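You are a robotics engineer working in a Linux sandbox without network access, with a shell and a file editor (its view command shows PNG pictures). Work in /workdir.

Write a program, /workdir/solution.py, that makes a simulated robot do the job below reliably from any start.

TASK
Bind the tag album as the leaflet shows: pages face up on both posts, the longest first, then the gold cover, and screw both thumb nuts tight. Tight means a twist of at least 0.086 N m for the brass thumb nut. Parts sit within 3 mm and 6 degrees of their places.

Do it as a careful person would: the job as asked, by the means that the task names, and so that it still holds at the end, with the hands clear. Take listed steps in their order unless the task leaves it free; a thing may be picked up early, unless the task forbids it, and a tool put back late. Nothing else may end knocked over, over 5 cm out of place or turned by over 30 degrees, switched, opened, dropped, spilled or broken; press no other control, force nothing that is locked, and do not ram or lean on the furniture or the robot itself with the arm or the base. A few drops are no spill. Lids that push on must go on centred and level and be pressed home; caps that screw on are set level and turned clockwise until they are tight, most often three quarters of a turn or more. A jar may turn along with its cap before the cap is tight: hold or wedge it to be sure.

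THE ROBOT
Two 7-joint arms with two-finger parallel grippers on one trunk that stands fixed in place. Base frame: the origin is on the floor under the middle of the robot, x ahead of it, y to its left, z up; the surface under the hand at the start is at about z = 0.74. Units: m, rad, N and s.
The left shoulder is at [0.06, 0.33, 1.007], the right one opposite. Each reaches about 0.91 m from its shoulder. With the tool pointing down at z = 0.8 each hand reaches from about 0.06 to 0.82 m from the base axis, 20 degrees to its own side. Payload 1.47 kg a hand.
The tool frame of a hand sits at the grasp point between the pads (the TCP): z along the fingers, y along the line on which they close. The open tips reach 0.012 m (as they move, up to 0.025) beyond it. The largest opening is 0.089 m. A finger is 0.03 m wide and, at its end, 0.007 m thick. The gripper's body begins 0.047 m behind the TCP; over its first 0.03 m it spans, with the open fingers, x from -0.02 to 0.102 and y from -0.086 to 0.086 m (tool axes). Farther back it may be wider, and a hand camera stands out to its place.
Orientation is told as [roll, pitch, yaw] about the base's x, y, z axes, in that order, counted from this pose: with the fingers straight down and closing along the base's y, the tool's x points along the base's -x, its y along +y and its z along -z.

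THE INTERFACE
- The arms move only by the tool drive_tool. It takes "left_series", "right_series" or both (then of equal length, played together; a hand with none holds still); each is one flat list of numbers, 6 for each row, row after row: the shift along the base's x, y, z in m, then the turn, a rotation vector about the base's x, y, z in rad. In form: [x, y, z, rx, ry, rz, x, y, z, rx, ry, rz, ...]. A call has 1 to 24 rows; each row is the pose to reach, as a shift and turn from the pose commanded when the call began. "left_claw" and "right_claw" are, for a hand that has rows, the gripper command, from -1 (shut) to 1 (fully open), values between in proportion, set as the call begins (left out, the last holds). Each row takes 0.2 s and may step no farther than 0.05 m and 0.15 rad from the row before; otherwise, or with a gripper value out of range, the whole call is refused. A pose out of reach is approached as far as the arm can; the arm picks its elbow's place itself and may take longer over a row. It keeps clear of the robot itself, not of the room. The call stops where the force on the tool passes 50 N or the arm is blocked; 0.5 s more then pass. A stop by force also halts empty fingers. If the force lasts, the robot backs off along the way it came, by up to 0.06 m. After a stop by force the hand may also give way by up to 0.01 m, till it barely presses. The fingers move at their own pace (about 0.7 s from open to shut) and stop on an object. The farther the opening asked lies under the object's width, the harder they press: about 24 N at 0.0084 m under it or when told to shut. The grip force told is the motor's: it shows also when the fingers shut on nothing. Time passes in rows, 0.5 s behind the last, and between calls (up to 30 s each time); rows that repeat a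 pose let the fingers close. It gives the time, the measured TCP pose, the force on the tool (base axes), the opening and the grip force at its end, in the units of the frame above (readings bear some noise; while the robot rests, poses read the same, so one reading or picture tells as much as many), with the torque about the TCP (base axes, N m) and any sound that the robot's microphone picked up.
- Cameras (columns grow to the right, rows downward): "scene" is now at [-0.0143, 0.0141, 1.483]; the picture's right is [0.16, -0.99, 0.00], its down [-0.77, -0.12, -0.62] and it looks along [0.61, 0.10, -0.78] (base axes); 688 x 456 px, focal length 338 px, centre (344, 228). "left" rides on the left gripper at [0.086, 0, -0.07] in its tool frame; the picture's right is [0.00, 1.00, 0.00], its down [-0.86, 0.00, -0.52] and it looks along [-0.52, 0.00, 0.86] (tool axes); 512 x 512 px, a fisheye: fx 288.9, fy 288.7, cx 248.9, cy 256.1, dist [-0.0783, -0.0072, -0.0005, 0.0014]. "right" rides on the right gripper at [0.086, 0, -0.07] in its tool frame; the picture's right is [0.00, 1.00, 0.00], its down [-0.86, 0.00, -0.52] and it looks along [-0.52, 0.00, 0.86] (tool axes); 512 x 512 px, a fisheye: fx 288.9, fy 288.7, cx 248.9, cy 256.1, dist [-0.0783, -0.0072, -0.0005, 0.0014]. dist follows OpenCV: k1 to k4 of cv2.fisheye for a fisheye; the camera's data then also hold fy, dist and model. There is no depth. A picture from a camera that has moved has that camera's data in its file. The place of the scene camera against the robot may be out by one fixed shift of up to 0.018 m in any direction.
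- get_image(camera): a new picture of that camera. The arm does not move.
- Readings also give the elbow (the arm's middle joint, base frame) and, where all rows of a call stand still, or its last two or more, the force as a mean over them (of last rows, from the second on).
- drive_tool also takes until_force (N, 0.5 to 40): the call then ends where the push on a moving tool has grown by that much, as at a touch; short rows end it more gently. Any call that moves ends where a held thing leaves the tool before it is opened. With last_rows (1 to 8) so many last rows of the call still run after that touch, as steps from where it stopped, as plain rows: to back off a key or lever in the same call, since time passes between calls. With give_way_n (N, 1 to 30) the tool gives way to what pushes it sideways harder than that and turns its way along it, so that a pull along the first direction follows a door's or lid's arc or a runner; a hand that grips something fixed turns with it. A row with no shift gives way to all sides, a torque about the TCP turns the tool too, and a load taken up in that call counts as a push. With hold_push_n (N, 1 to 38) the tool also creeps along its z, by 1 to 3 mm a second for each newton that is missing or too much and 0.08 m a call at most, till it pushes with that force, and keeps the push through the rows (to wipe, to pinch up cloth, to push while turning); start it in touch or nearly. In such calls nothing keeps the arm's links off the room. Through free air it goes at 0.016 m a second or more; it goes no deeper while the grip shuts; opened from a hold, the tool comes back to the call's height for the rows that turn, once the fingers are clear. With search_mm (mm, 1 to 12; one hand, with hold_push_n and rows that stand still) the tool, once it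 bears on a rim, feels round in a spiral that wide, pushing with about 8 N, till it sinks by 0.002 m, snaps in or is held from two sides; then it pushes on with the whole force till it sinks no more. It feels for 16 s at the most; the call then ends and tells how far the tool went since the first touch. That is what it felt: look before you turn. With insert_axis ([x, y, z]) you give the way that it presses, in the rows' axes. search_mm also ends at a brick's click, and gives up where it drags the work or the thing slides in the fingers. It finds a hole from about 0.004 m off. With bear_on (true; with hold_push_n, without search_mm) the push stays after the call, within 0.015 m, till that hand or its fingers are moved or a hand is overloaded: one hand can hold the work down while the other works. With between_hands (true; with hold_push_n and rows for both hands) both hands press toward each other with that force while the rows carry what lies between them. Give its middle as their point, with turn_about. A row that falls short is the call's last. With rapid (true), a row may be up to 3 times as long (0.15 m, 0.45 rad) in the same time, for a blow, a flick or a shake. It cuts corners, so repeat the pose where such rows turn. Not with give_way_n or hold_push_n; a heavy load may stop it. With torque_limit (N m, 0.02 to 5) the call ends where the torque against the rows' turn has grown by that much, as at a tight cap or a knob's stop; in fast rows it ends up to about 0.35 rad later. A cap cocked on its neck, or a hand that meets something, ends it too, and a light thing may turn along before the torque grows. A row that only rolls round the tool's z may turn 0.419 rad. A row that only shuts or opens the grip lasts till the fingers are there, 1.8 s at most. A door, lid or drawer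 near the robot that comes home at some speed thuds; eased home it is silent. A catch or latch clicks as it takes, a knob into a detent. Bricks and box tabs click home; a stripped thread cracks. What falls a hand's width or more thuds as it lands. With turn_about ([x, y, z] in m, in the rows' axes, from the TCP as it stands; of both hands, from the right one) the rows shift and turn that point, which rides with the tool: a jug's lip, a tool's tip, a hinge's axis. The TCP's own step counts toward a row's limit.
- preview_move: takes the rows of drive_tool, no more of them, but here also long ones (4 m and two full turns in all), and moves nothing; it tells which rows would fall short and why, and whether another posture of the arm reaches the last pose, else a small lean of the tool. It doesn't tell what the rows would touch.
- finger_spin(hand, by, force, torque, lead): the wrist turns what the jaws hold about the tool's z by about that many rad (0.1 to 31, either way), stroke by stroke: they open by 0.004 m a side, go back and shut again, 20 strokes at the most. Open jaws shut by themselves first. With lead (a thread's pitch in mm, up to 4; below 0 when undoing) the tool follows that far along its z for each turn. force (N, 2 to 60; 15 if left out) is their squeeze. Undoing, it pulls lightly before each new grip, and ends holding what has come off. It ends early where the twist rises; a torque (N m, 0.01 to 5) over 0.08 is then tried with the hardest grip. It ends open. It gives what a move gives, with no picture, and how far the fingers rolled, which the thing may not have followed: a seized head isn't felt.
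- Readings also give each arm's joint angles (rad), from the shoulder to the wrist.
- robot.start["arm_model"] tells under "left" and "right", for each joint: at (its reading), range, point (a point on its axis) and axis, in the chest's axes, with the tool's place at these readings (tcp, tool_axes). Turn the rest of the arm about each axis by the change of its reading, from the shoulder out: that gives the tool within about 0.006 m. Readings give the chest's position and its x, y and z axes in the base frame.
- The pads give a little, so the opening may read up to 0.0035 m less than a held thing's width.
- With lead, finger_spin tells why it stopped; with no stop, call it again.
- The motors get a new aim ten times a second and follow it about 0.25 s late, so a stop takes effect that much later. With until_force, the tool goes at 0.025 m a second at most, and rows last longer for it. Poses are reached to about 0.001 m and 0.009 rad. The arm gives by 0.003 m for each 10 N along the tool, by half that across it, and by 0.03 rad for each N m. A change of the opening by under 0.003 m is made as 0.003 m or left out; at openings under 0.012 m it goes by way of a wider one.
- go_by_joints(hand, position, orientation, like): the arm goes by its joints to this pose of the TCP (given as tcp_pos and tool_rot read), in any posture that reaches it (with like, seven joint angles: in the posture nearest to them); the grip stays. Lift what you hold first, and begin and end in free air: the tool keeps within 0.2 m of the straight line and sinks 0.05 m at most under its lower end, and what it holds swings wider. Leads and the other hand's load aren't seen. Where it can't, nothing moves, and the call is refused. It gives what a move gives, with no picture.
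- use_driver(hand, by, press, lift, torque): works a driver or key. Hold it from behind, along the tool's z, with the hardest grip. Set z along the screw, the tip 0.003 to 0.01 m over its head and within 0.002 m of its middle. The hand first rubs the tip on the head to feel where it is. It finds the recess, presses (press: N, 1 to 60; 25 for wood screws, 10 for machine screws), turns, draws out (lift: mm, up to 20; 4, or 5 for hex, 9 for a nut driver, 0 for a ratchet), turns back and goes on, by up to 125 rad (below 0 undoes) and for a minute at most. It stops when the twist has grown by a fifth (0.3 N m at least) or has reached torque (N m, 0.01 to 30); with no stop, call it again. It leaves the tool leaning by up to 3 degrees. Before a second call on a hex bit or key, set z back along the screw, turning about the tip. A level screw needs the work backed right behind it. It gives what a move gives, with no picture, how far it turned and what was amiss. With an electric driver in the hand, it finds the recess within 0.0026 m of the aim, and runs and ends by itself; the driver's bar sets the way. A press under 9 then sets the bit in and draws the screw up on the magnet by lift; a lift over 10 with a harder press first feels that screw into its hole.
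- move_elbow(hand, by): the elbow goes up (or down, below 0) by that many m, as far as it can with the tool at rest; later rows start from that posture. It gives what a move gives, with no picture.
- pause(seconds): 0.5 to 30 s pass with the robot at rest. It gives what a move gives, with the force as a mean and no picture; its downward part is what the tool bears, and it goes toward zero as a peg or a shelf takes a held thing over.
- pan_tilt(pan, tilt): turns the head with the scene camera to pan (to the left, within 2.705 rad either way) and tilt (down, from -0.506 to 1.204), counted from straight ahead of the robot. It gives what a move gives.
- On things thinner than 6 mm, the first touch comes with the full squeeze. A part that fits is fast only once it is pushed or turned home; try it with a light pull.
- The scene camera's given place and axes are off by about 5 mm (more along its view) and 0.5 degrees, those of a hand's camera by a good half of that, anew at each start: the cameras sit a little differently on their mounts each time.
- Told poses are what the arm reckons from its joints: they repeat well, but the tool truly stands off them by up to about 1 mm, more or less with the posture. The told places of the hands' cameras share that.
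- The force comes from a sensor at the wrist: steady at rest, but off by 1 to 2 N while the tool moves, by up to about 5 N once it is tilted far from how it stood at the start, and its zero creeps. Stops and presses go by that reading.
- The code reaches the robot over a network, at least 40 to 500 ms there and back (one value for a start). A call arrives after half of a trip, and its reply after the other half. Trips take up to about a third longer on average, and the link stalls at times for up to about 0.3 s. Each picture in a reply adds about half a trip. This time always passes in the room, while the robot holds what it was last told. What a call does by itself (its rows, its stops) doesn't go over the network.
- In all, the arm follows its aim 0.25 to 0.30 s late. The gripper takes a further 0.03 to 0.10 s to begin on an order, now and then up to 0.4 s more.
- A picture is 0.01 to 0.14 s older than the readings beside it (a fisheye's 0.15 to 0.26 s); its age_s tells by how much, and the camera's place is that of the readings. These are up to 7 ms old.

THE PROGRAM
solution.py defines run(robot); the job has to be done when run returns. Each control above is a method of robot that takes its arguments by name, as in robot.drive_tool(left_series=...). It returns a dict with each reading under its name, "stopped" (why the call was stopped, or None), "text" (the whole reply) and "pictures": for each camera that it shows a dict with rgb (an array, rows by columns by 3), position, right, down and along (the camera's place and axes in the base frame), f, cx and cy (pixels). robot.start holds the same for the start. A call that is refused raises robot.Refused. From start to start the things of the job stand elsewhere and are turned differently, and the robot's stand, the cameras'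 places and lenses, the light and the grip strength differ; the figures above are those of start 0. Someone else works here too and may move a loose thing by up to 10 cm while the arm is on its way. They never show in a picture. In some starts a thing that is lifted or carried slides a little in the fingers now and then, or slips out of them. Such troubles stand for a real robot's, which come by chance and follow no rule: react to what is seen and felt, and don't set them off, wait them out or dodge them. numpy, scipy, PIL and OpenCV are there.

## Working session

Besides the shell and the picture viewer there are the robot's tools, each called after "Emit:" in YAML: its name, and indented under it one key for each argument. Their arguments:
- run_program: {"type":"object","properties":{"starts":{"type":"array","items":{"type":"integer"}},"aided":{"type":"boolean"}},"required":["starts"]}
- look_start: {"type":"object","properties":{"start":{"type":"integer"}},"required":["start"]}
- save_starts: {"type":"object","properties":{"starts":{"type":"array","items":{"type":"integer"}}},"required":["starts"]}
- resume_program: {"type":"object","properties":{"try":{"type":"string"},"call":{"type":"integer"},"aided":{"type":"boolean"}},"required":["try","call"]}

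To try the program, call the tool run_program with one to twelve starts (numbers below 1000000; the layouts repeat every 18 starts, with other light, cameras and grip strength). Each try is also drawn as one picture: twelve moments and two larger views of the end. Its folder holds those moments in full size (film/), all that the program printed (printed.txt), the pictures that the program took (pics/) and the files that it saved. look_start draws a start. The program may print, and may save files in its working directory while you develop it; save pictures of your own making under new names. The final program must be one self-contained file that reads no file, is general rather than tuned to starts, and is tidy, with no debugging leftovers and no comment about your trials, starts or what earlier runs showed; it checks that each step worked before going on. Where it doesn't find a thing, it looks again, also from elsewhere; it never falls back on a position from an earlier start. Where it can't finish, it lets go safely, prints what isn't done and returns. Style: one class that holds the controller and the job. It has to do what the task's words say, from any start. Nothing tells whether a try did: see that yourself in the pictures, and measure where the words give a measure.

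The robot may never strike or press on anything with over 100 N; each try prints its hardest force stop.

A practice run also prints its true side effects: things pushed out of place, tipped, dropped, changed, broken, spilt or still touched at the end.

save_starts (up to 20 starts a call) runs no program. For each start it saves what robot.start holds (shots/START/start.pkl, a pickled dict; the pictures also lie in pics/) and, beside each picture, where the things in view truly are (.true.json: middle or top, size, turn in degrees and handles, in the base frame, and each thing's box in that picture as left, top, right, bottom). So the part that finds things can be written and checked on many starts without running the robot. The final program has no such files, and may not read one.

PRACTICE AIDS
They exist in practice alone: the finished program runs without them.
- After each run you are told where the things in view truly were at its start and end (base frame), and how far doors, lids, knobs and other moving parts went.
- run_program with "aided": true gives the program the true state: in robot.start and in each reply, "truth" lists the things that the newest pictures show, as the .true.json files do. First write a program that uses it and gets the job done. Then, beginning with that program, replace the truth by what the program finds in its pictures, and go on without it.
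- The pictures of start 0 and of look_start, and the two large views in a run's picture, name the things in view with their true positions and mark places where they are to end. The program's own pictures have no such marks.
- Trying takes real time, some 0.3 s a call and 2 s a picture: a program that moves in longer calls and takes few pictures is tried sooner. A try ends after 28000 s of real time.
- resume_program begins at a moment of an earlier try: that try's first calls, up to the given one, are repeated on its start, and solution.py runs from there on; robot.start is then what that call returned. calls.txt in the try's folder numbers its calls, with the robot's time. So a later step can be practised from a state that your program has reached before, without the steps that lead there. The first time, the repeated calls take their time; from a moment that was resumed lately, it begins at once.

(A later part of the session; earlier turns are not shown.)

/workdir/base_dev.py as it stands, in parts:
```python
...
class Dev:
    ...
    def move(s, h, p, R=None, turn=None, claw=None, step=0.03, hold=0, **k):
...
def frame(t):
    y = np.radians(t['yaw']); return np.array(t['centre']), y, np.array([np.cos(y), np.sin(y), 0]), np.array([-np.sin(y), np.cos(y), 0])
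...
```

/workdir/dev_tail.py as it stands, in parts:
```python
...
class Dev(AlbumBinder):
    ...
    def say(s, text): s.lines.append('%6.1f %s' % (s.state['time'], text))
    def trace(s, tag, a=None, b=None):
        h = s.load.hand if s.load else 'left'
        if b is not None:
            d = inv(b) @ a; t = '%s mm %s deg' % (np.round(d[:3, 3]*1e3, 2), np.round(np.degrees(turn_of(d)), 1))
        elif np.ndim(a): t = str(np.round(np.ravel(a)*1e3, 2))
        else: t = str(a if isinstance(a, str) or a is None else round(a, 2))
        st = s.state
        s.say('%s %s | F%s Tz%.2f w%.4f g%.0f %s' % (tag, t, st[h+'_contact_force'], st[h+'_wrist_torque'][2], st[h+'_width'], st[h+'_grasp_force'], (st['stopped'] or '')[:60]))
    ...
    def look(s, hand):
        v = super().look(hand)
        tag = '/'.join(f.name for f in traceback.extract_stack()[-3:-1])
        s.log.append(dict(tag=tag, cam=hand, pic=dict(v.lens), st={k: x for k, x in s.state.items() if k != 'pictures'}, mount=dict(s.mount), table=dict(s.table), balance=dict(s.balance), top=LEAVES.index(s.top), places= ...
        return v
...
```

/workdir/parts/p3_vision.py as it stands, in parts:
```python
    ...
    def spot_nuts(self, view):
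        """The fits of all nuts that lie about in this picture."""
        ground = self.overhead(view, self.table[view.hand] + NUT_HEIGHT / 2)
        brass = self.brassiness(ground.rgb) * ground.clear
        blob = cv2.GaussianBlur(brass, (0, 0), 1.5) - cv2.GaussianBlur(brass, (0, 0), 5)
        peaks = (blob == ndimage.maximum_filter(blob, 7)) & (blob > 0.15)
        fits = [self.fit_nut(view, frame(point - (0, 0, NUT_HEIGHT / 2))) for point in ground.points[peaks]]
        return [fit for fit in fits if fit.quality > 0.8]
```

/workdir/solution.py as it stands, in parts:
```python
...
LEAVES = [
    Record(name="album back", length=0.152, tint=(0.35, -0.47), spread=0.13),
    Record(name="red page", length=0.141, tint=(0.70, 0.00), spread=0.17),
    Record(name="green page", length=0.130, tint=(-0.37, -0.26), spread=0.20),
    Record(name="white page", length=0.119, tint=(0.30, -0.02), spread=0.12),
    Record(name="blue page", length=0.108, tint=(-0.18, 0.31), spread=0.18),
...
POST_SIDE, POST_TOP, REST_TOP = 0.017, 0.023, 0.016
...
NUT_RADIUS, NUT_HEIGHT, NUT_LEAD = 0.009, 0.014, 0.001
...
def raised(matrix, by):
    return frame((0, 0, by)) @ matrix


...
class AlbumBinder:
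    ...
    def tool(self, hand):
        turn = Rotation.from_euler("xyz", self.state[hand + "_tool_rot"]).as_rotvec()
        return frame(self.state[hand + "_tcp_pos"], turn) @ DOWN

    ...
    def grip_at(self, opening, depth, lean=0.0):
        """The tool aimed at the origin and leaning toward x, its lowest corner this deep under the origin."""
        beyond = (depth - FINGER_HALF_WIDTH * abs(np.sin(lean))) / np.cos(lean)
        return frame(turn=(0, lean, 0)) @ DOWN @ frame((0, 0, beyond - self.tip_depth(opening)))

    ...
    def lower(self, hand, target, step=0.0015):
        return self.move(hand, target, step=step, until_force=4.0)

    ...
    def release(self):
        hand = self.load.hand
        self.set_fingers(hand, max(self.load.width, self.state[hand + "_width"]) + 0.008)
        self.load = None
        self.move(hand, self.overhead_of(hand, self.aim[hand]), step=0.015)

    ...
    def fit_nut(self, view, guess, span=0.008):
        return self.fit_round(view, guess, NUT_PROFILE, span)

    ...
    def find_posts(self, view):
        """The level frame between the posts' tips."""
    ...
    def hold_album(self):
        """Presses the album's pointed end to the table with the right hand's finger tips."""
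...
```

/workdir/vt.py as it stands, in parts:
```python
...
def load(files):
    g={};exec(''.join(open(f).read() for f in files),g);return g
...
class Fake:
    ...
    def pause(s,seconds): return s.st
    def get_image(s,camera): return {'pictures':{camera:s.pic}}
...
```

```bash
cd /workdir && cat vt.py util.py t7.py t10.py; ls runs runs/009 runs/009/*0* | head -60; cat runs/009/*/trace.txt | head -90
```

```text
from util import *
import glob,time,sys
np.set_printoptions(precision=2,suppress=True,linewidth=200)
def load(files):
    g={};exec(''.join(open(f).read() for f in files),g);return g
G=load(sorted(glob.glob('parts/p*.py')));globals().update({k:v for k,v in G.items() if not k.startswith('__')})
class Fake:
    def __init__(s,i): s.start=start(i%18)
    def pause(s,seconds): return s.st
    def get_image(s,camera): return {'pictures':{camera:s.pic}}
def binder(i): return AlbumBinder(Fake(i))
def view(b,l): b.robot.pic=l['pic'];b.robot.st=l['st'];[setattr(b,k,dict(l[k])) for k in('mount','table','balance','places') if k in l];b.top=LEAVES[l.get('top',0)];return b.look(l['cam'])
KEY=['album back','red album','green album','white album','blue album','pink album','gold album']
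def tpose(T,k):
    t=[t for t in T if KEY[k] in t['name']][0]
    z=t['centre'][2]+.0012 if k else .7425
    if k and abs(z-.7582)<.0005:z=.7584
    return frame((*t['centre'][:2],z),(0,0,np.radians(t['yaw'])))@frame((MARGIN-LEAVES[k].length/2,0,0))
def err(P,Q,k):
    m=frame((LEAVES[k].length/2-MARGIN,0,0));d=inv(Q@m)@P@m;return np.r_[d[:3,3]*1e3,np.degrees(turn_of(d))]
def draw(b,v,fits,sc=2):
    im=cv2.resize(gam(np.clip(v.rgb,0,255),.75),None,fx=sc,fy=sc,interpolation=cv2.INTER_CUBIC)
    for leaf,f in fits:
        if f is None: continue
        a=np.linspace(0,6.28,16);H=np.vstack([np.c_[.003*np.cos(a),s*.017+.003*np.sin(a),0*a] for s in(-1,1)])
        for p in b.project(v,carry(f.pose,np.vstack([b.leaf_shape(leaf).rim.reshape(-1,3)[::2],H]))): cv2.circle(im,tuple(int(round(x)) for x in (p+.5)*sc-.5),0,(0,255,255),-1)
        for p,m in zip(f.edges.pixels.mean(1),b.misfit(f.edges,f.pose)): cv2.circle(im,tuple(int(round(x)) for x in (p+.5)*sc-.5),2,(0,255,0) if abs(m)<1 else (255,0,255),-1)
    return im
import json,pickle,numpy as np
def truth(i):
    out={}
    for c in ['scene','left','right']:
        for t in json.load(open(f'shots/{i}/pics/000_{c}.true.json'))['things']:
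            out[(t['name'],tuple(t['centre']))]=t
    return list(out.values())
def start(i): return pickle.load(open(f'shots/{i}/start.pkl','rb'))
import cv2
def sheet(ims,name,cols=3,scale=1):
    ims=[cv2.resize(i,None,fx=scale,fy=scale,interpolation=cv2.INTER_CUBIC if scale>1 else cv2.INTER_AREA) if scale!=1 else i for i in ims]
    H=max(i.shape[0] for i in ims);W=max(i.shape[1] for i in ims)
    rows=(len(ims)+cols-1)//cols
    o=np.zeros((rows*H,cols*W,3),np.uint8)
    for k,i in enumerate(ims):
        if i.ndim==2:i=np.dstack([i]*3)
        o[k//cols*H:k//cols*H+i.shape[0],k%cols*W:k%cols*W+i.shape[1]]=np.clip(i,0,255)
    cv2.imwrite(f'my/{name}.png',o[...,::-1])
def project(pic,P):
    R=np.array([pic['right'],pic['down'],pic['along']]);q=(P-np.array(pic['position']))@R.T
    if 'dist' not in pic:
        return np.stack([pic['cx']+pic['f']*q[...,0]/q[...,2],pic['cy']+pic['f']*q[...,1]/q[...,2]],-1)
    r=np.hypot(q[...,0],q[...,1])+1e-12;t=np.arctan2(r,q[...,2]);k=pic['dist']
    td=t*(1+k[0]*t**2+k[1]*t**4+k[2]*t**6+k[3]*t**8)
    return np.stack([pic['cx']+pic['f']*td*q[...,0]/r,pic['cy']+pic['fy']*td*q[...,1]/r],-1)
def ortho(pic,c,yaw,hx,hy,res):
    u=np.arange(-hx,hx,res);v=np.arange(hy,-hy,-res);U,V=np.meshgrid(u,v)
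    P=np.stack([c[0]+U*np.cos(yaw)-V*np.sin(yaw),c[1]+U*np.sin(yaw)+V*np.cos(yaw),0*U+c[2]],-1)
    m=project(pic,P).astype(np.float32)
    return cv2.remap(pic['rgb'],m[...,0],m[...,1],cv2.INTER_CUBIC)
def gam(im,g=0.6): return (255*(im/255.)**g).astype(np.uint8)
from vt import *
for r in sorted(glob.glob('runs/008*'))+['runs/005_start1']:
    i=int(r.split('start')[1]);b=binder(i);L=pickle.load(open(r+'/log.pkl','rb'))
    for l in L:
        if l['tag'] in('survey','nut','near back','near blue') or '005' in r:
            N=np.array([t['centre'] for t in (l['truth'] if '005' in r else truth(i)) if 'thumb' in t['name']])
            v=view(b,l);t=time.time();F=b.spot_nuts(v)
            print(i,l['cam'],l['tag'],' | '.join('%s d%.0f q%.2f s%.2f'%(f.pose[:2,3],1e3*norm(N[:,:2]-f.pose[:2,3],axis=1).min(),f.quality,f.score) for f in F),'%.1fs'%(time.time()-t))
from vt import *
import copy,itertools
PD=[];ND=[];HD=[]
for i in (0,1,6,11):
    L=pickle.load(open(f'runs/009_start{i}/log.pkl','rb'));seen=set();b0=binder(i)
    for n,l in enumerate(L):
        b=copy.copy(b0)
        if l['tag']=='thread/held_leaf' and l['top'] not in seen:
            seen.add(l['top']);v=view(b,l);PD.append((b,v,L[n+1]['places'][b.top.name]))
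        if l['tag']=='fasten/set_nut' and L[n-1]['tag']!=l['tag']:
            v0=view(b,L[n-1]);F=b.spot_nuts(v0);v=view(b,l);P=min(F,key=lambda f:apart(f.pose,v.tool)).pose
            v2=view(b,L[n+1]);ND.append((b,v0,v,v2,level(P,yaw_of(v.tool@DOWN))))
if __name__=='__main__':
  if sys.argv[1]=='p':
    R=[]
    for rb,zs,rt,z0 in itertools.product((.0024,.0026),(.002,.003),(.0017,),(0,.002)):
        S=[];O=[]
        for b,v,P in PD:
            free=POST_TOP-b.stack_height()
            F=[b.fit_round(v,P@frame((0,s*.017,0)),((rb,z0),(rb,free-zs),(rt,free)),.0012) for s in(-1,1)]
            S+=[f.score for f in F];O.append(np.ravel([(inv(P)@f.pose)[:2,3]-(0,s*.017) for f,s in zip(F,(-1,1))])*1e3)
        R.append((np.mean(S),(rb,zs,rt,z0),np.mean(O,0),np.std(O,0),np.std(np.array(O)@[0,1,0,-1])))
    for r in sorted(R,key=lambda r:r[0])[-10:]:print(*r)
  else:
    R=[]
    for r,z0,z1 in itertools.product((.0083,.0086),(0,),(.012,.0125,.013)):
        S=[];O=[]
        for b,v0,v,v2,P in ND:
            pr=((r,z0),(r,z1));f0=b.fit_round(v0,P,pr,.004);f1=b.fit_round(v,f0.pose,pr,.004);Q=v2.tool@inv(v.tool)@f0.pose;f2=b.fit_round(v2,Q,pr,.004)
            S.append([f0.score,f1.score,f2.score]);O.append(np.r_[(inv(f0.pose)@f1.pose)[0,3],(inv(Q)@f2.pose)[0,3]]*1e3)
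        R.append((np.mean(S),(r,z0,z1),np.mean(S,0),np.array(O).T.ravel()))
    for r in sorted(R,key=lambda r:r[0])[-8:]:print(*r)
runs:
002_start0
003_start1
004_start1
005_start1
006_start1
007_start1
008_start11
008_start12
008_start17
008_start3
008_start5
008_start6
009_start0
009_start1
009_start11
009_start6ls: cannot access 'runs/009': No such file or directory
ls: cannot access 'runs/009/*0*': No such file or directory
cat: 'runs/009/*/trace.txt': No such file or directory
```

View /workdir/start0/pics/000_scene.png

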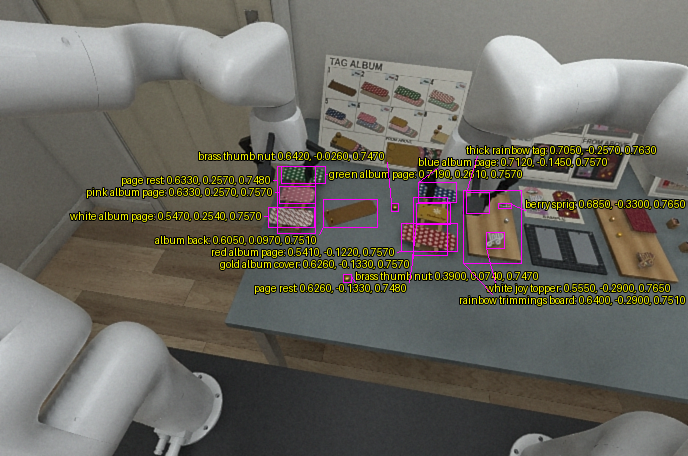

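```bash
cd /workdir && cut -c1-200 runs/009_start0/trace.txt
```

```text
  22.5 #2 note album back (array([0.5707, 0.1475, 0.7394]), array([-59.4,   0.3]))
  22.5 #2 note red page (array([ 0.5461, -0.0662,  0.759 ]), array([-97.7,   0.2]))
  22.5 #2 note green page (array([0.7157, 0.3112, 0.7555]), array([-88.9,   1.6]))
  22.5 #2 note white page (array([0.5428, 0.2978, 0.7604]), array([-87.8,   1.6]))
  22.5 #2 note blue page (array([ 0.715 , -0.1062,  0.7566]), array([-97.3,   2.6]))
  22.5 #2 note pink page (array([0.6286, 0.2905, 0.7588]), array([-87.8,   0.6]))
  22.5 #2 note gold cover (array([ 0.6272, -0.1028,  0.7593]), array([-97.5,   0.1]))
  76.8 mount left table 0.7400 [ 2.33 -2.04 -1.43] mm [ 0.1  0.1 -0. ] deg | F[0.0, -0.2, 0.2] Tz0.00 w0.0887 g0 
 110.0 mount right table 0.7396 [ 1.43 -1.32 -2.4 ] mm [-0.  0.  0.] deg | F[-0.3, -0.4, -0.1] Tz0.00 w0.0887 g0 
 115.5 #15 note red page (array([ 0.5487, -0.0648,  0.7583]), array([-97.6,   0. ]))
 115.5 take red page right lean 0.00
 121.8 took None | F[0.5, 0.2, -0.1] Tz0.01 w0.0561 g18 
 125.2 slid [0.12 0.2  0.31] mm [-0.9 -0.  -0. ] deg | F[0.2, 0.0, -0.2] Tz0.00 w0.0561 g18 
 125.2 posts [ 0.08  0.35 -0.1  -0.4 ] | F[0.2, 0.0, -0.2] Tz0.00 w0.0561 g18 
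 131.8 lowered [  0.1   -0.17 -12.7 ] mm [ 0.1  0.2 -0. ] deg | F[0.3, 0.2, -0.2] Tz0.00 w0.0561 g18 
 135.9 after [-0.31 -0.29  0.7 ] mm [-0.7  0.2  0. ] deg | F[-0.3, -0.5, -0.1] Tz0.00 w0.0887 g0 
 145.8 #19 note green page (array([0.717 , 0.3123, 0.7586]), array([-87.8,   0.6]))
 145.8 take green page left lean 0.00
 152.3 took None | F[-0.1, 0.0, 0.0] Tz0.00 w0.0561 g18 
 156.1 slid [-0.04  0.15 -0.72] mm [ 0.1 -0.2  0.1] deg | F[0.0, -0.3, -0.6] Tz0.00 w0.0561 g18 
 156.1 posts [-0.23  1.   -0.1   0.9 ] | F[0.0, -0.3, -0.6] Tz0.00 w0.0561 g18 
 162.5 lowered [ -0.14   0.3  -11.88] mm [-0.3  0.   0. ] deg | F[0.1, -0.6, 0.1] Tz0.01 w0.0561 g18 
 166.5 after [-0.04  0.19  0.09] mm [-0.2  0.6 -0. ] deg | F[-0.1, -0.4, 0.2] Tz0.00 w0.0639 g0 
 170.2 #23 note white page (array([0.5454, 0.3006, 0.7587]), array([-87.7,   0.4]))
 170.2 take white page left lean 0.00
 176.8 took None | F[-0.3, -0.3, 0.1] Tz0.01 w0.0561 g18 
 180.3 slid [ 0.07  0.39 -0.17] mm [-0.1 -0.2 -0.1] deg | F[-0.1, -0.1, -0.6] Tz0.00 w0.0561 g18 
 180.3 posts [-0.58  0.27 -0.35  0.65] | F[-0.1, -0.1, -0.6] Tz0.00 w0.0561 g18 
 185.1    drive left gap [-0.2  0.5 -4.3] {'until_force': 4.0} F[0.0, -0.4, -0.5] stopped in row 11 (left hand): the force on the tool changed by as much as was asked; the commanded pose now lies on t
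 186.2 lowered [ 0.29  0.55 -3.47] mm [-0.1  0.8 -0.1] deg | F[-0.3, -0.4, -0.3] Tz0.01 w0.0561 g18 
 190.5 after [-0.07 -0.02  0.32] mm [-0.4  0.2  0.1] deg | F[-0.3, 0.2, -0.4] Tz0.00 w0.0639 g0 
 199.1 #27 note blue page (array([ 0.7167, -0.1045,  0.7582]), array([-97.5,   0.9]))
 199.1 take blue page right lean 0.00
 205.6 took None | F[0.2, 0.2, 0.1] Tz0.00 w0.0561 g18 
 209.5 slid [-0.24  0.21 -0.  ] mm [-1.   0.2 -0.2] deg | F[0.2, 0.3, -0.1] Tz-0.01 w0.0561 g18 
 209.5 posts [-0.94  0.56 -0.44  0.08] | F[0.2, 0.3, -0.1] Tz-0.01 w0.0561 g18 
 215.1 lowered [ 0.03  0.02 -6.83] mm [ 0.6 -0.1 -0.2] deg | F[0.2, 0.1, -0.2] Tz0.00 w0.0561 g18 
 219.1 after [ 0.06 -0.19 -0.42] mm [-0.9  0.8  0.6] deg | F[0.0, -0.3, -0.2] Tz0.00 w0.0639 g0 
 228.2 #31 note pink page (array([0.6316, 0.293 , 0.7588]), array([-87.7,   0.5]))
 228.2 take pink page left lean 0.00
 234.2 took None | F[-0.5, 0.0, -0.1] Tz0.01 w0.0561 g18 
 238.2 slid [ 0.37  0.31 -0.26] mm [ 0.  -0.  -0.1] deg | F[-0.2, -0.1, -0.3] Tz0.01 w0.0561 g18 
 238.2 posts [-1.08  0.35 -0.67  0.44] | F[-0.2, -0.1, -0.3] Tz0.01 w0.0561 g18 
 243.0    drive left gap [-0.7  0.3 -6.4] {'until_force': 4.0} F[-0.4, -0.4, 0.2] stopped in row 7 (left hand): the force on the tool changed by as much as was asked; the commanded pose now lies on th
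 244.1 lowered [ 0.49 -0.13  2.47] mm [0.3 0.4 0.3] deg | F[-0.5, -0.2, -0.6] Tz0.01 w0.0561 g17 
 247.7 slid [-0.    0.06 -0.04] mm [-0.3 -0.1 -0.2] deg | F[0.3, -0.1, -0.5] Tz0.00 w0.0561 g18 
 247.7 posts [-1.    0.37 -0.65  0.37] | F[0.3, -0.1, -0.5] Tz0.00 w0.0561 g18 
 253.0 lowered [-0.5  -0.38 -2.79] mm [ 1.4 -1.8  1.1] deg | F[0.2, -0.6, 1.4] Tz0.00 w0.0561 g18 
 257.1 after [-1.27  0.06  0.67] mm [-0.6  0.3 -0.6] deg | F[-0.1, -0.2, -0.1] Tz0.00 w0.0639 g0 
 265.3 #37 note gold cover (array([ 0.6302, -0.1033,  0.7584]), array([-97.7,   0.7]))
 265.3 take gold cover right lean 0.00
 271.8 took None | F[0.3, 0.3, 0.1] Tz0.00 w0.0561 g18 
 275.6 slid [0.04 0.08 0.11] mm [ 0.2  0.2 -0.2] deg | F[0.3, 0.2, 0.1] Tz0.00 w0.0561 g18 
 275.6 posts [-0.5   0.48  0.06 -0.08] | F[0.3, 0.2, 0.1] Tz0.00 w0.0561 g18 
 280.4 lowered [ 0.01  0.04 -1.5 ] mm [ 0.  -0.2  0.3] deg | F[0.2, 0.4, -0.1] Tz0.00 w0.0561 g18 
 284.4 after [0.05 0.02 0.33] mm [-0.4  0.5  0.4] deg | F[0.1, 0.0, -0.1] Tz0.01 w0.0639 g0 
 300.5 #43 note thumb nut (array([ 0.6426, -0.0254,  0.7396]), array([0., 0.]))
 305.6 #44 note thumb nut (array([ 0.6419, -0.026 ,  0.74  ]), array([0., 0.]))
 305.6 take thumb nut left lean 0.00
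 310.2 took None | F[0.1, 0.0, 0.1] Tz-0.01 w0.0177 g24 
 311.3 nut gripped [-1.5   0.33  0.  ] mm [ 0. -0. -0.] deg | F[0.0, 0.0, 0.4] Tz0.00 w0.0177 g24 
 314.9 nut carried [-1.5   0.33  0.  ] mm [-0.  0. -0.] deg | F[-0.3, 0.1, -1.0] Tz0.00 w0.0177 g24 
 314.9 posts [-0.33 -0.1   0.4  -0.06] | F[-0.3, 0.1, -1.0] Tz0.00 w0.0177 g24 
 320.2    drive left gap [-0.3 -0.2 -2.6] {'until_force': 4.0} F[0.2, -0.3, -0.1] stopped in row 11 (left hand): the force on the tool changed by as much as was asked; the commanded pose now lies on t
 320.2 nut set [ 0.31 -0.05 -0.87] mm [0.3 0.  0. ] deg | F[0.2, -0.3, -0.1] Tz0.00 w0.0177 g24 stopped in row 11 (left hand): the force on the tool changed
 327.9    drive right gap [ 2.2  0.7 -3.3] {'until_force': 4.0} F[-0.2, 0.4, 1.6] stopped in row 11 (right hand): the force on the tool changed by as much as was asked; the commanded pose now lies on 
 331.5 stroke 1.7 | F[1.3, -1.7, -1.2] Tz-0.01 w0.0177 g24 
 337.8 stroke 3.78 | F[1.1, -1.8, -0.6] Tz-0.02 w0.0180 g24 
 344.5 stroke 5.84 | F[0.4, -1.1, -0.6] Tz-0.02 w0.0180 g24 
 351.2 stroke 7.92 | F[-0.3, -0.6, 0.1] Tz0.01 w0.0177 g24 
 357.8 stroke 10.0 | F[-0.1, -0.8, -0.3] Tz0.01 w0.0180 g24 
 364.6 stroke 12.07 | F[0.9, -2.0, -0.4] Tz-0.02 w0.0180 g24 
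 370.9 stroke 14.14 | F[-0.8, -2.0, -0.4] Tz-0.02 w0.0180 g24 
 377.2 stroke 16.21 | F[0.0, 0.8, 2.1] Tz0.00 w0.0177 g24 
 384.0 stroke 18.29 | F[0.0, -1.0, -0.3] Tz0.01 w0.0177 g24 
 390.3 stroke 20.36 | F[-0.6, -1.2, 0.0] Tz-0.01 w0.0180 g24 
 397.0 stroke 22.44 | F[-0.1, -0.2, -0.6] Tz-0.02 w0.0177 g24 
 403.3 stroke 24.51 | F[-0.5, 0.0, -0.6] Tz-0.01 w0.0177 g24 
 409.6 stroke 26.58 | F[-1.6, -1.2, 0.0] Tz-0.02 w0.0180 g23 
 416.4 stroke 28.66 | F[-1.6, -0.2, 0.2] Tz-0.01 w0.0177 g24 
 422.9 stroke 30.73 | F[0.0, -0.9, -0.3] Tz0.00 w0.0177 g24 
 429.2 stroke 32.8 | F[0.6, -1.4, 1.5] Tz-0.02 w0.0180 g24 
 435.4 stroke 33.96 | F[0.4, -0.1, -0.2] Tz-0.09 w0.0180 g24 stopped in row 4 (left hand): the torque grew by the amount 
 441.9 stroke 34.36 | F[0.3, 0.8, -0.4] Tz-0.07 w0.0180 g24 stopped in row 6 (left hand): the torque grew by the amount 
 450.3    drive right gap [-0.7 -0.3  7.5] {} F[0.6, 0.0, -0.3] None
 462.9 #49 note thumb nut (array([0.3892, 0.0744, 0.74  ]), array([0., 0.]))
 467.4 #50 note thumb nut (array([0.3898, 0.0734, 0.74  ]), array([0., 0.]))
 467.4 take thumb nut left lean 0.00
 472.1 took None | F[0.0, 0.0, 0.0] Tz0.00 w0.0180 g24 
 473.2 nut gripped [-1.33  0.33  0.  ] mm [-0.  0. -0.] deg | F[0.2, 0.0, -0.1] Tz0.00 w0.0180 g24 
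 476.9 nut carried [-1.33  0.33  0.  ] mm [ 0. -0.  0.] deg | F[-0.2, 0.1, -0.5] Tz0.00 w0.0180 g24 
 476.9 posts [-1.17 -1.    1.13  1.15] | F[-0.2, 0.1, -0.5] Tz0.00 w0.0180 g24 
 482.1    drive left gap [-0.5  0.1 -2.5] {'until_force': 4.0} F[0.2, 0.1, 0.5] stopped in row 11 (left hand): the force on the tool changed by as much as was asked; the commanded pose now lies on the
 482.1 nut set [ 0.45  0.2  -0.99] mm [0.2 0.1 0.1] deg | F[0.2, 0.1, 0.5] Tz-0.01 w0.0177 g24 stopped in row 11 (left hand): the force on the tool changed
 489.4    drive right gap [ 3.2 -0.2 -3.1] {'until_force': 4.0} F[-0.2, 0.8, 2.2] stopped in row 11 (right hand): the force on the tool changed by as much as was asked; the commanded pose now lies on 
 493.0 stroke 1.71 | F[1.5, -1.8, -1.5] Tz0.01 w0.0177 g24 
 499.4 stroke 3.77 | F[1.1, -1.7, -0.5] Tz0.00 w0.0180 g24 
 505.9 stroke 5.84 | F[0.5, -1.7, -0.3] Tz0.00 w0.0180 g24 
 512.2 stroke 7.9 | F[0.3, -1.5, -0.2] Tz-0.01 w0.0177 g24 
 518.5 stroke 9.96 | F[-0.1, 0.3, -0.4] Tz0.01 w0.0177 g24 
 525.1 stroke 12.02 | F[0.7, -1.7, -0.6] Tz-0.02 w0.0180 g24 
 531.8 stroke 14.09 | F[0.1, 1.4, 1.9] Tz-0.01 w0.0177 g24 
 538.2 stroke 16.16 | F[-2.1, -0.2, 3.1] Tz0.01 w0.0177 g24 
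 544.5 stroke 18.22 | F[-2.2, -0.3, -0.2] Tz0.01 w0.0180 g24 
 550.8 stroke 20.28 | F[-0.4, 0.9, -0.4] Tz-0.01 w0.0180 g24 
 557.5 stroke 22.34 | F[-2.5, 0.7, -0.3] Tz0.01 w0.0180 g24 
 563.8 stroke 24.4 | F[-0.4, 0.9, -0.4] Tz-0.01 w0.0177 g24 
 570.1 stroke 26.46 | F[-0.4, 0.3, -0.6] Tz-0.02 w0.0177 g24 
 576.4 stroke 28.53 | F[-1.3, 0.6, -0.4] Tz-0.02 w0.0180 g24 
 582.8 stroke 30.59 | F[-2.4, 2.6, -0.4] Tz0.01 w0.0177 g24 
 589.2 stroke 32.67 | F[-2.6, 3.4, 2.7] Tz0.02 w0.0177 g24 
 595.9 stroke 34.3 | F[-2.1, -1.2, -0.2] Tz-0.10 w0.0180 g24 stopped in row 6 (left hand): the torque grew by the amount 
 601.3 stroke 34.43 | F[-1.1, -0.1, -0.2] Tz-0.06 w0.0177 g24 stopped in row 3 (left hand): the torque grew by the amount 
 603.7    drive left gap [0.8 1.8 0.3] {} F[-0.1, 0.1, -0.5] None
 611.0    drive right gap [-0.5 -0.8  7.8] {} F[0.2, 0.4, -0.1] None
```

```bash
cd /workdir && export OMP_NUM_THREADS=1 OPENBLAS_NUM_THREADS=1 && sed -i 's/^NUT_PROFILE = .*/NUT_PROFILE = ((0.0083, 0.0), (0.0083, 0.012))/' parts/p1_head.py && sed -i 's/if fit.quality > 0.8\]/if fit.quality > 0.6]/' parts/p3_vision.py && python3 t7.py; sed -i 's/if fit.quality > 0.6\]/if fit.quality > 0.8]/' parts/p3_vision.py
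```

```text
11 left survey [ 0.56 -0.22] d282 q0.77 s0.31 | [ 0.66 -0.22] d328 q0.62 s0.21 | [ 0.48 -0.17] d220 q0.62 s0.22 | [ 0.66 -0.15] d276 q0.60 s0.24 | [ 0.56 -0.15] d222 q0.62 s0.23 | [ 0.48 -0.16] d218 q0.65 s0.22 | [ 0.9  -0.03] d257 q0.65 s0.31 | [0.56 0.06] d87 q0.67 s0.27 | [0.47 0.05] d2 q1.00 s0.75 | [0.6  0.07] d127 q0.65 s0.28 | [0.84 0.22] d5 q1.00 s0.77 0.4s
11 left near back [ 0.58 -0.15] d235 q0.60 s0.16 | [0.47 0.05] d3 q1.00 s0.67 0.2s
11 left nut [0.47 0.05] d2 q1.00 s0.66 0.1s
11 left nut [0.58 0.14] d139 q0.60 s0.27 | [0.83 0.22] d0 q1.00 s0.70 0.1s
11 right survey [ 0.7  -0.57] d660 q0.96 s0.44 | [ 0.7  -0.56] d656 q0.81 s0.42 | [ 0.76 -0.28] d441 q0.69 s0.23 0.4s
11 right near blue  0.3s
11 right near back [0.48 0.05] d2 q1.00 s0.65 0.2s
12 left survey [ 0.49 -0.17] d201 q0.67 s0.32 | [ 0.44 -0.13] d210 q0.67 s0.29 | [ 0.61 -0.01] d1 q1.00 s0.69 | [0.52 0.13] d119 q0.67 s0.25 | [0.56 0.13] d146 q0.62 s0.25 | [0.4  0.13] d1 q1.00 s0.71 | [0.88 0.17] d317 q0.60 s0.29 0.5s
12 left near back [0.4  0.13] d2 q1.00 s0.69 0.2s
12 left nut [ 0.61 -0.01] d1 q1.00 s0.67 0.2s
12 left nut [0.4  0.13] d2 q1.00 s0.66 | [0.57 0.21] d181 q0.69 s0.27 0.1s
12 right survey [ 0.71 -0.61] d614 q0.65 s0.21 | [ 0.65 -0.53] d526 q0.79 s0.40 | [ 0.71 -0.24] d252 q0.75 s0.23 | [ 0.61 -0.01] d2 q0.90 s0.58 0.4s
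12 right near blue  0.2s
12 right near back [0.4  0.13] d5 q1.00 s0.70 0.1s
17 left survey [ 0.63 -0.13] d115 q0.60 s0.26 | [ 0.53 -0.09] d3 q1.00 s0.71 | [ 0.63 -0.02] d123 q0.73 s0.25 | [ 0.66 -0.01] d158 q0.67 s0.28 0.2s
17 left near back [ 0.53 -0.09] d4 q1.00 s0.72 0.1s
17 right survey [ 0.81 -0.39] d145 q0.73 s0.24 | [ 0.73 -0.38] d62 q0.65 s0.20 | [ 0.67 -0.35] d3 q1.00 s0.74 | [ 0.7  -0.32] d47 q0.69 s0.35 | [ 0.53 -0.1 ] d5 q1.00 s0.79 | [ 0.63 -0.02] d122 q0.81 s0.31 0.4s
17 right near blue  0.2s
17 right near back [ 0.53 -0.1 ] d5 q1.00 s0.72 0.1s
17 right nut [ 0.53 -0.1 ] d5 q1.00 s0.67 | [ 0.63 -0.02] d123 q0.62 s0.23 0.1s
3 left survey [ 0.51 -0.18] d207 q0.75 s0.22 | [ 0.52 -0.15] d179 q0.69 s0.20 | [ 0.52 -0.15] d174 q0.75 s0.21 | [0.51 0.03] d6 q1.00 s0.68 | [0.91 0.05] d242 q0.60 s0.30 | [0.66 0.07] d7 q0.73 s0.47 0.4s
3 left near back [0.51 0.03] d4 q1.00 s0.63 | [0.66 0.06] d4 q1.00 s0.61 0.2s
3 left nut [0.51 0.03] d4 q1.00 s0.65 | [0.67 0.06] d4 q1.00 s0.63 | [0.52 0.15] d116 q0.60 s0.17 0.2s
3 left nut [0.51 0.03] d5 q1.00 s0.61 | [0.66 0.06] d6 q1.00 s0.67 0.2s
3 right survey [ 0.7  -0.57] d625 q1.00 s0.46 | [ 0.7  -0.56] d622 q0.94 s0.44 | [ 0.76 -0.28] d354 q0.75 s0.25 | [ 0.86 -0.2 ] d320 q0.65 s0.19 0.4s
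3 right near blue [ 0.89 -0.13] d287 q0.60 s0.31 0.3s
3 right near back [0.51 0.03] d2 q1.00 s0.71 | [0.67 0.06] d2 q1.00 s0.67 0.2s
5 left survey [ 0.58 -0.2 ] d246 q0.71 s0.25 | [ 0.48 -0.2 ] d234 q0.75 s0.26 | [ 0.9  -0.03] d150 q0.62 s0.30 | [0.5  0.03] d3 q1.00 s0.73 | [0.77 0.05] d4 q1.00 s0.74 | [0.58 0.07] d86 q0.65 s0.26 0.4s
5 left near back [0.5  0.03] d2 q1.00 s0.67 | [0.77 0.05] d5 q1.00 s0.71 0.2s
5 left nut [0.51 0.03] d4 q1.00 s0.62 | [0.77 0.05] d5 q1.00 s0.68 | [0.92 0.05] d145 q0.60 s0.24 0.3s
5 left nut [0.5  0.03] d3 q1.00 s0.65 0.1s
5 right survey [ 0.71 -0.58] d622 q1.00 s0.44 | [ 0.77 -0.29] d331 q0.69 s0.22 0.4s
5 right near blue [ 0.68 -0.29] d347 q0.62 s0.18 0.2s
5 right near back [0.51 0.02] d8 q1.00 s0.62 | [0.78 0.03] d11 q1.00 s0.64 0.1s
6 left survey [ 0.51 -0.21] d1 q1.00 s0.69 | [ 0.6  -0.18] d94 q0.60 s0.26 | [ 0.6  -0.06] d124 q0.75 s0.26 | [ 0.65 -0.07] d87 q0.67 s0.28 0.2s
6 left near back [ 0.71 -0.13] d4 q1.00 s0.69 0.2s
6 right survey [ 0.66 -0.43] d272 q0.79 s0.22 | [ 0.66 -0.37] d216 q0.69 s0.36 | [ 0.51 -0.21] d3 q1.00 s0.75 | [ 0.83 -0.18] d129 q0.60 s0.28 | [ 0.71 -0.13] d3 q1.00 s0.73 | [ 0.6  -0.07] d122 q0.75 s0.29 | [ 0.59 -0.02] d164 q0.62 s0.25 0.4s
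6 right near blue  0.3s
6 right near back [ 0.71 -0.13] d3 q1.00 s0.67 0.2s
6 right nut [ 0.5 -0.2] d5 q1.00 s0.67 | [ 0.71 -0.13] d3 q1.00 s0.62 | [ 0.89 -0.07] d192 q0.67 s0.37 0.2s
6 right nut [ 0.52 -0.35] d142 q0.60 s0.19 | [ 0.52 -0.29] d87 q0.60 s0.19 | [ 0.51 -0.21] d4 q1.00 s0.63 0.2s
1 left nutlow [0.39 0.02] d2 q1.00 s0.65 0.0s
1 left nutheld [ 0.39 -0.01] d26 q0.69 s0.37 0.1s
1 left nutnear [0.56 0.09] d51 q0.69 s0.37 0.1s
1 left nutover [0.56 0.09] d73 q0.62 s0.33 0.1s
1 left set [0.56 0.09] d71 q0.65 s0.34 0.1s
1 left spin  0.2s
1 left spin  0.2s
```

```bash
cd /workdir && ls runs/009_start0; awk '$0 ~ /31[0-9]\.[0-9]/' runs/009_start0/calls.txt | cut -c1-150 | head -20; head -3 runs/009_start0/calls.txt | cut -c1-200; grep -n "nut set\|SETBACK" runs/009_start{1,6,11}/trace.txt | cut -c1-220 | head -30
```

```text
calls.txt
film
film.png
log.pkl
pics
printed.txt
solution.py
trace.txt
178 310.2 s drive_tool
179 311.3 s pause
180 311.4 s get_image
181 313.8 s drive_tool
182 314.9 s pause
183 315.1 s get_image
184 317.3 s drive_tool
1 1.9 s go_by_joints
2 7.1 s go_by_joints
3 10.0 s drive_tool
runs/009_start1/trace.txt:65: 332.3 nut set [ 0.66  0.15 -1.92] mm [-0.  -0.1 -0.2] deg | F[-0.6, 0.2, 2.3] Tz0.00 w0.0180 g28 
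runs/009_start1/trace.txt:66: 332.3 #46 SETBACK the thumb nut missed its post
runs/009_start1/trace.txt:78: 398.0 #53 SETBACK the gold cover is not where it was expected
runs/009_start1/trace.txt:89: 448.8 nut set [1.63 1.61 7.96] mm [ 0.4 -0.  -0.1] deg | F[-0.1, -0.3, 0.2] Tz0.01 w0.0176 g28 stopped in row 9 (left hand): the force on the tool changed 
runs/009_start6/trace.txt:63: 330.9 nut set [-0.64  0.14 -1.93] mm [ 0.   0.1 -0.1] deg | F[0.0, 0.2, 2.2] Tz-0.01 w0.0175 g28 
runs/009_start6/trace.txt:64: 330.9 #46 SETBACK the thumb nut missed its post
runs/009_start6/trace.txt:75: 430.1 #62 SETBACK the thumb nut was not seen from close by
runs/009_start6/trace.txt:84: 525.1 #78 SETBACK the thumb nut was not seen from close by
runs/009_start6/trace.txt:93: 619.7 #94 SETBACK the thumb nut was not seen from close by
runs/009_start6/trace.txt:102: 714.0 #110 SETBACK the thumb nut was not seen from close by
runs/009_start6/trace.txt:111: 809.1 #126 SETBACK the thumb nut was not seen from close by
runs/009_start11/trace.txt:71: 334.3 nut set [ 0.45  0.05 -1.83] mm [ 0.1 -0.  -0.1] deg | F[-0.4, 1.1, 1.8] Tz0.00 w0.0176 g28 
runs/009_start11/trace.txt:72: 334.3 #50 SETBACK the thumb nut missed its post
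runs/009_start11/trace.txt:84: 389.1 #57 SETBACK the gold cover is not where it was expected
runs/009_start11/trace.txt:95: 439.5 nut set [1.44 2.3  9.35] mm [ 0.5 -0.3  0.2] deg | F[-0.1, -0.2, 1.1] Tz-0.01 w0.0176 g28 stopped in row 10 (left hand): the force on the tool changed
```

```bash
cd /workdir && cat > exp.py <<'EOF'
"""usage: exp.py run_folder log_index body.py  -> solution.py resuming with the binder's state of that look"""
import sys,pickle,glob
L=pickle.load(open(sys.argv[1]+'/log.pkl','rb'));l=L[int(sys.argv[2])];print(l['tag'],l['st']['time'])
st={k:{a:(b.tolist() if hasattr(b,'tolist') else b) for a,b in l[k].items()} for k in('mount','table','balance','places')}
src=''.join(open(f).read() for f in sorted(glob.glob('parts/p*.py'))+['dev_tail.py'])
src+=f'''
ST={st!r}
def run(robot):
    s=Dev(robot)
    for k,v in ST.items(): setattr(s,k,{{a:(np.array(b,np.float32 if k=='balance' else float) if isinstance(b,list) else b) for a,b in v.items()}})
    s.top=LEAVES[{l['top']}]
    try: body(s)
    finally:
        pickle.dump(s.log, open('log.pkl', 'wb')); open('trace.txt', 'w').write('\\n'.join(s.lines)+'\\n')
def tru(s,cam,*keys):
    r=s.robot.get_image(camera=cam);T=r['truth'];T=T['things'] if isinstance(T,dict) else T
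    s.say('   truth '+' | '.join('%s %s %s'%(t['name'][:10],t['centre'],t.get('yaw')) for t in T if any(k in t['name'] for k in keys)));return T
'''+open(sys.argv[3]).read()
open('solution.py','w').write(src);compile(src,'s','exec')
EOF
cat > e1.py <<'EOF'
def body(s):
    s.load=Record(hand='left',width=.018,home=None)
    grip=frame((0,0,NUT_HEIGHT/2))@s.grip_at(.018,.004)
    view=s.look('left');nut=s.fit_nut(view,view.tool@inv(grip));s.trace('nut',nut.pose,view.tool@inv(grip))
    grip=inv(nut.pose)@view.tool
    tip=s.find_posts(view)@frame((0,POST_SIDE,0))
    s.move('left',raised(tip,.02)@grip,raised(tip,.004)@grip,step=.015)
    s.hold_album()
    def F(tag):
        s.state=s.robot.pause(seconds=.5);s.trace(tag,s.tool('left')@inv(grip),tip)
    for off in (3.6,2.8,2.2,1.6,1.1,.6):
        t=tip@frame((0,off*1e-3,0))
        s.move('left',raised(t,.003)@grip,step=.01);F('== off %.1f'%off)
        s.lower('left',raised(t,-.005)@grip,.0006);F('set')
        a=s.aim['left']
        for d in(1.5,-1.5,0):
            s.move('left',frame(tip[:3,0]*d*1e-3)@a,step=.001);F(' side %.1f'%d)
        s.move('left',raised(a,.004),step=.001);F(' up')
        T=tru(s,'left','nut','back','gold album')
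        if [t for t in T if 'gold album' in t['name']][0]['centre'][2]>.7572: break
    s.move('left',a,step=.001);s.release()
EOF
grep -n "truth" base_dev.py | head -5; python3 exp.py runs/009_start0 46 e1.py
```

```text
29:        s.log.append(dict(tag=tag, cam=cam, pic=dict(out['pictures'][cam]), st={k: v for k, v in s.st.items() if k != 'pictures'}, truth=out.get('truth')))
33:    def truth(s, key):
34:        return [t for t in s.st['truth'] if key in t['name']]
36:        print('   ', [(t['name'].split()[0], t['centre'], t['yaw'], t['tilt']) for k in keys for t in s.truth(k)])
fasten/set_nut 314.9
```

Emit:
resume_program:
  try: "009_start0"
  call: 181
  aided: true

```text
start 0: the program ran to its end; ended at 378 s after 48 calls; force stops 0; side effects: album red is still touched; picture: runs/010_start0/film.png
truly, at the start (base frame, m): album back middle [0.605, 0.097, 0.751], turned -59.0 degrees; red album page middle [0.541, -0.122, 0.757], turned -98.0 degrees; green album page middle [0.719, 0.261, 0.757], turned -88.0 degrees; white album page middle [0.547, 0.254, 0.757], turned -88.0 degrees; blue album page middle [0.712, -0.145, 0.757], turned -98.0 degrees; pink album page middle [0.633, 0.257, 0.757], turned -88.0 degrees; gold album cover middle [0.626, -0.133, 0.757], turned -98.0 degrees; brass thumb nut middle [0.39, 0.074, 0.747], turned 51.0 degrees; brass thumb nut middle [0.642, -0.026, 0.747], turned 168.0 degrees; page rest middle [0.633, 0.257, 0.748], turned -88.0 degrees; white joy topper middle [0.555, -0.29, 0.765], turned -90.0 degrees; page rest middle [0.626, -0.133, 0.748], turned -98.0 degrees; rainbow trimmings board middle [0.64, -0.29, 0.751], turned -90.0 degrees; silver jewel middle [0.63, -0.33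, 0.765], turned -90.0 degrees; thick rainbow tag middle [0.705, -0.257, 0.763], turned -90.0 degrees; berry sprig middle [0.685, -0.33, 0.765], turned -90.0 degrees
truly, at the end (base frame, m): album back middle [0.607, 0.098, 0.751], turned -60.0 degrees; red album page middle [0.604, 0.103, 0.744], turned -59.0 degrees; green album page middle [0.599, 0.106, 0.746], turned -61.0 degrees; white album page middle [0.598, 0.111, 0.749], turned -61.0 degrees; blue album page middle [0.596, 0.117, 0.751], turned -59.0 degrees; pink album page middle [0.593, 0.121, 0.754], turned -59.0 degrees; gold album cover middle [0.59, 0.126, 0.756], turned -59.0 degrees; brass thumb nut middle [0.39, 0.074, 0.747], turned 51.0 degrees; brass thumb nut middle [0.59, 0.161, 0.769], turned -164.0 degrees; page rest middle [0.633, 0.257, 0.748], turned -88.0 degrees; page rest middle [0.626, -0.133, 0.748], turned -98.0 degrees; album leaflet middle [0.905, 0.025, 0.873], turned -93.0 degrees; thick rainbow tag middle [0.705, -0.257, 0.763], turned -90.0 degrees; rainbow trimmings board middle [0.64, -0.29, 0.751], turned -90.0 degrees; white joy topper middle [0.555, -0.29, 0.765], turned -90.0 degrees; berry sprig middle [0.685, -0.33, 0.765], turned -90.0 degrees
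```

```bash
cd /workdir && cut -c1-230 runs/010_start0/trace.txt
```

```text
 314.9 nut [-0.    0.33  0.  ] mm [-0.  0.  0.] deg | F[-0.3, 0.1, -1.0] Tz0.00 w0.0177 g24 
 314.9 posts [-1.17 -1.1  -1.17 -1.17] | F[-0.3, 0.1, -1.0] Tz0.00 w0.0177 g24 
 325.3    drive right gap [ 1.6  0.1 -3.8] {'until_force': 4.0} F[0.2, 0.5, 1.9] stopped in row 11 (right hand): the force on the tool changed by as much as was asked; the commanded pose now lies on the row's line, as far along as
 329.2 == off 3.6 [0.5  3.43 3.12] mm [ 0.2 -0.  -0.1] deg | F[0.4, -0.1, -1.0] Tz0.00 w0.0177 g24 
 331.8    drive left gap [-0.1  0.6 -5.3] {'until_force': 4.0} F[0.1, 0.2, -0.1] stopped in row 10 (left hand): the force on the tool changed by as much as was asked; the commanded pose now lies on the row's line, as far along as 
 332.9 set [0.02 4.19 0.32] mm [ 0.2 -0.  -0.1] deg | F[0.1, 0.0, -0.7] Tz0.00 w0.0177 g24 
 335.1  side 1.5 [1.57 4.42 0.62] mm [ 0.2 -0.  -0.1] deg | F[0.2, 0.0, -0.6] Tz0.00 w0.0177 g24 
 337.6  side -1.5 [-0.94  3.37  0.72] mm [ 0.2 -0.  -0.1] deg | F[0.1, 0.0, -0.7] Tz0.00 w0.0177 g24 
 339.8  side 0.0 [0.23 3.95 0.82] mm [ 0.2 -0.  -0.1] deg | F[0.1, -0.3, -0.5] Tz0.01 w0.0177 g24 
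 342.4  up [-0.31  3.45  3.82] mm [ 0.2 -0.  -0.1] deg | F[0.2, -0.3, -0.6] Tz0.01 w0.0177 g24 
 342.4    truth album back [0.606, 0.097, 0.751] -59.0 | gold album [0.59, 0.125, 0.756] -58.0 | brass thum [0.39, 0.074, 0.747] 51.0 | brass thum [0.591, 0.161, 0.773] -161.0
 344.6 == off 2.8 [0.   3.11 3.02] mm [-0.2  0.2 -0.1] deg | F[0.1, -0.2, -0.6] Tz-0.01 w0.0177 g24 
 347.1    drive left gap [ 0.1  0.2 -5.5] {'until_force': 4.0} F[0.1, -0.1, 0.1] stopped in row 9 (left hand): the force on the tool changed by as much as was asked; the commanded pose now lies on the row's line, as far along as t
 348.2 set [-0.14  2.63 -0.58] mm [-0.1  0.3 -0.1] deg | F[-0.3, -0.9, -2.9] Tz-0.02 w0.0177 g24 
 350.4  side 1.5 [ 0.26  3.67 -0.58] mm [-0.1  0.3 -0. ] deg | F[-1.6, 2.7, -1.0] Tz-0.01 w0.0177 g24 
 352.9  side -1.5 [-0.07  2.02  0.02] mm [-0.2  0.1 -0.1] deg | F[1.2, -2.2, -2.1] Tz0.01 w0.0177 g24 
 355.1  side 0.0 [-0.04  2.78  0.32] mm [-0.2  0.3 -0.1] deg | F[-0.8, -0.2, -1.8] Tz-0.01 w0.0177 g23 
 357.9  up [-0.4   2.68  4.92] mm [-0.2  0.2 -0.1] deg | F[-0.1, -0.4, -0.6] Tz0.00 w0.0177 g23 
 357.9    truth album back [0.607, 0.097, 0.751] -60.0 | gold album [0.59, 0.126, 0.756] -60.0 | brass thum [0.39, 0.074, 0.747] 51.0 | brass thum [0.59, 0.161, 0.774] -163.0
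 360.3 == off 2.2 [-0.03  2.57  3.32] mm [-0.1 -0.1  0.2] deg | F[0.0, 0.0, -0.9] Tz-0.01 w0.0177 g24 
 363.2    drive left gap [ 0.   0.  -4.3] {'until_force': 4.0} F[0.8, -0.2, -0.7] stopped in row 11 (left hand): the force on the tool changed by as much as was asked; the commanded pose now lies on the row's line, as far along as
 364.4 set [-0.02  2.21 -0.68] mm [-0.1 -0.1  0.2] deg | F[0.7, -0.1, -0.7] Tz0.01 w0.0177 g24 
 366.6  side 1.5 [ 0.11  2.44 -0.68] mm [-0.1 -0.   0.2] deg | F[-2.0, 1.3, 0.5] Tz-0.01 w0.0177 g24 
 369.0  side -1.5 [ 0.03  2.41 -0.68] mm [-0.1 -0.1  0.1] deg | F[1.5, -2.3, -1.5] Tz0.02 w0.0177 g23 
 371.2  side 0.0 [-0.02  2.32 -0.68] mm [-0.1 -0.1  0.2] deg | F[0.7, -0.5, -0.8] Tz0.01 w0.0177 g25 
 374.0  up [0.34 1.67 2.72] mm [-0.1 -0.2  0.1] deg | F[1.3, -2.3, -2.9] Tz0.01 w0.0177 g24 
 374.0    truth album back [0.607, 0.097, 0.753] -59.0 | gold album [0.59, 0.125, 0.759] -59.0 | brass thum [0.39, 0.074, 0.747] 51.0 | brass thum [0.589, 0.16, 0.772] -163.0
```

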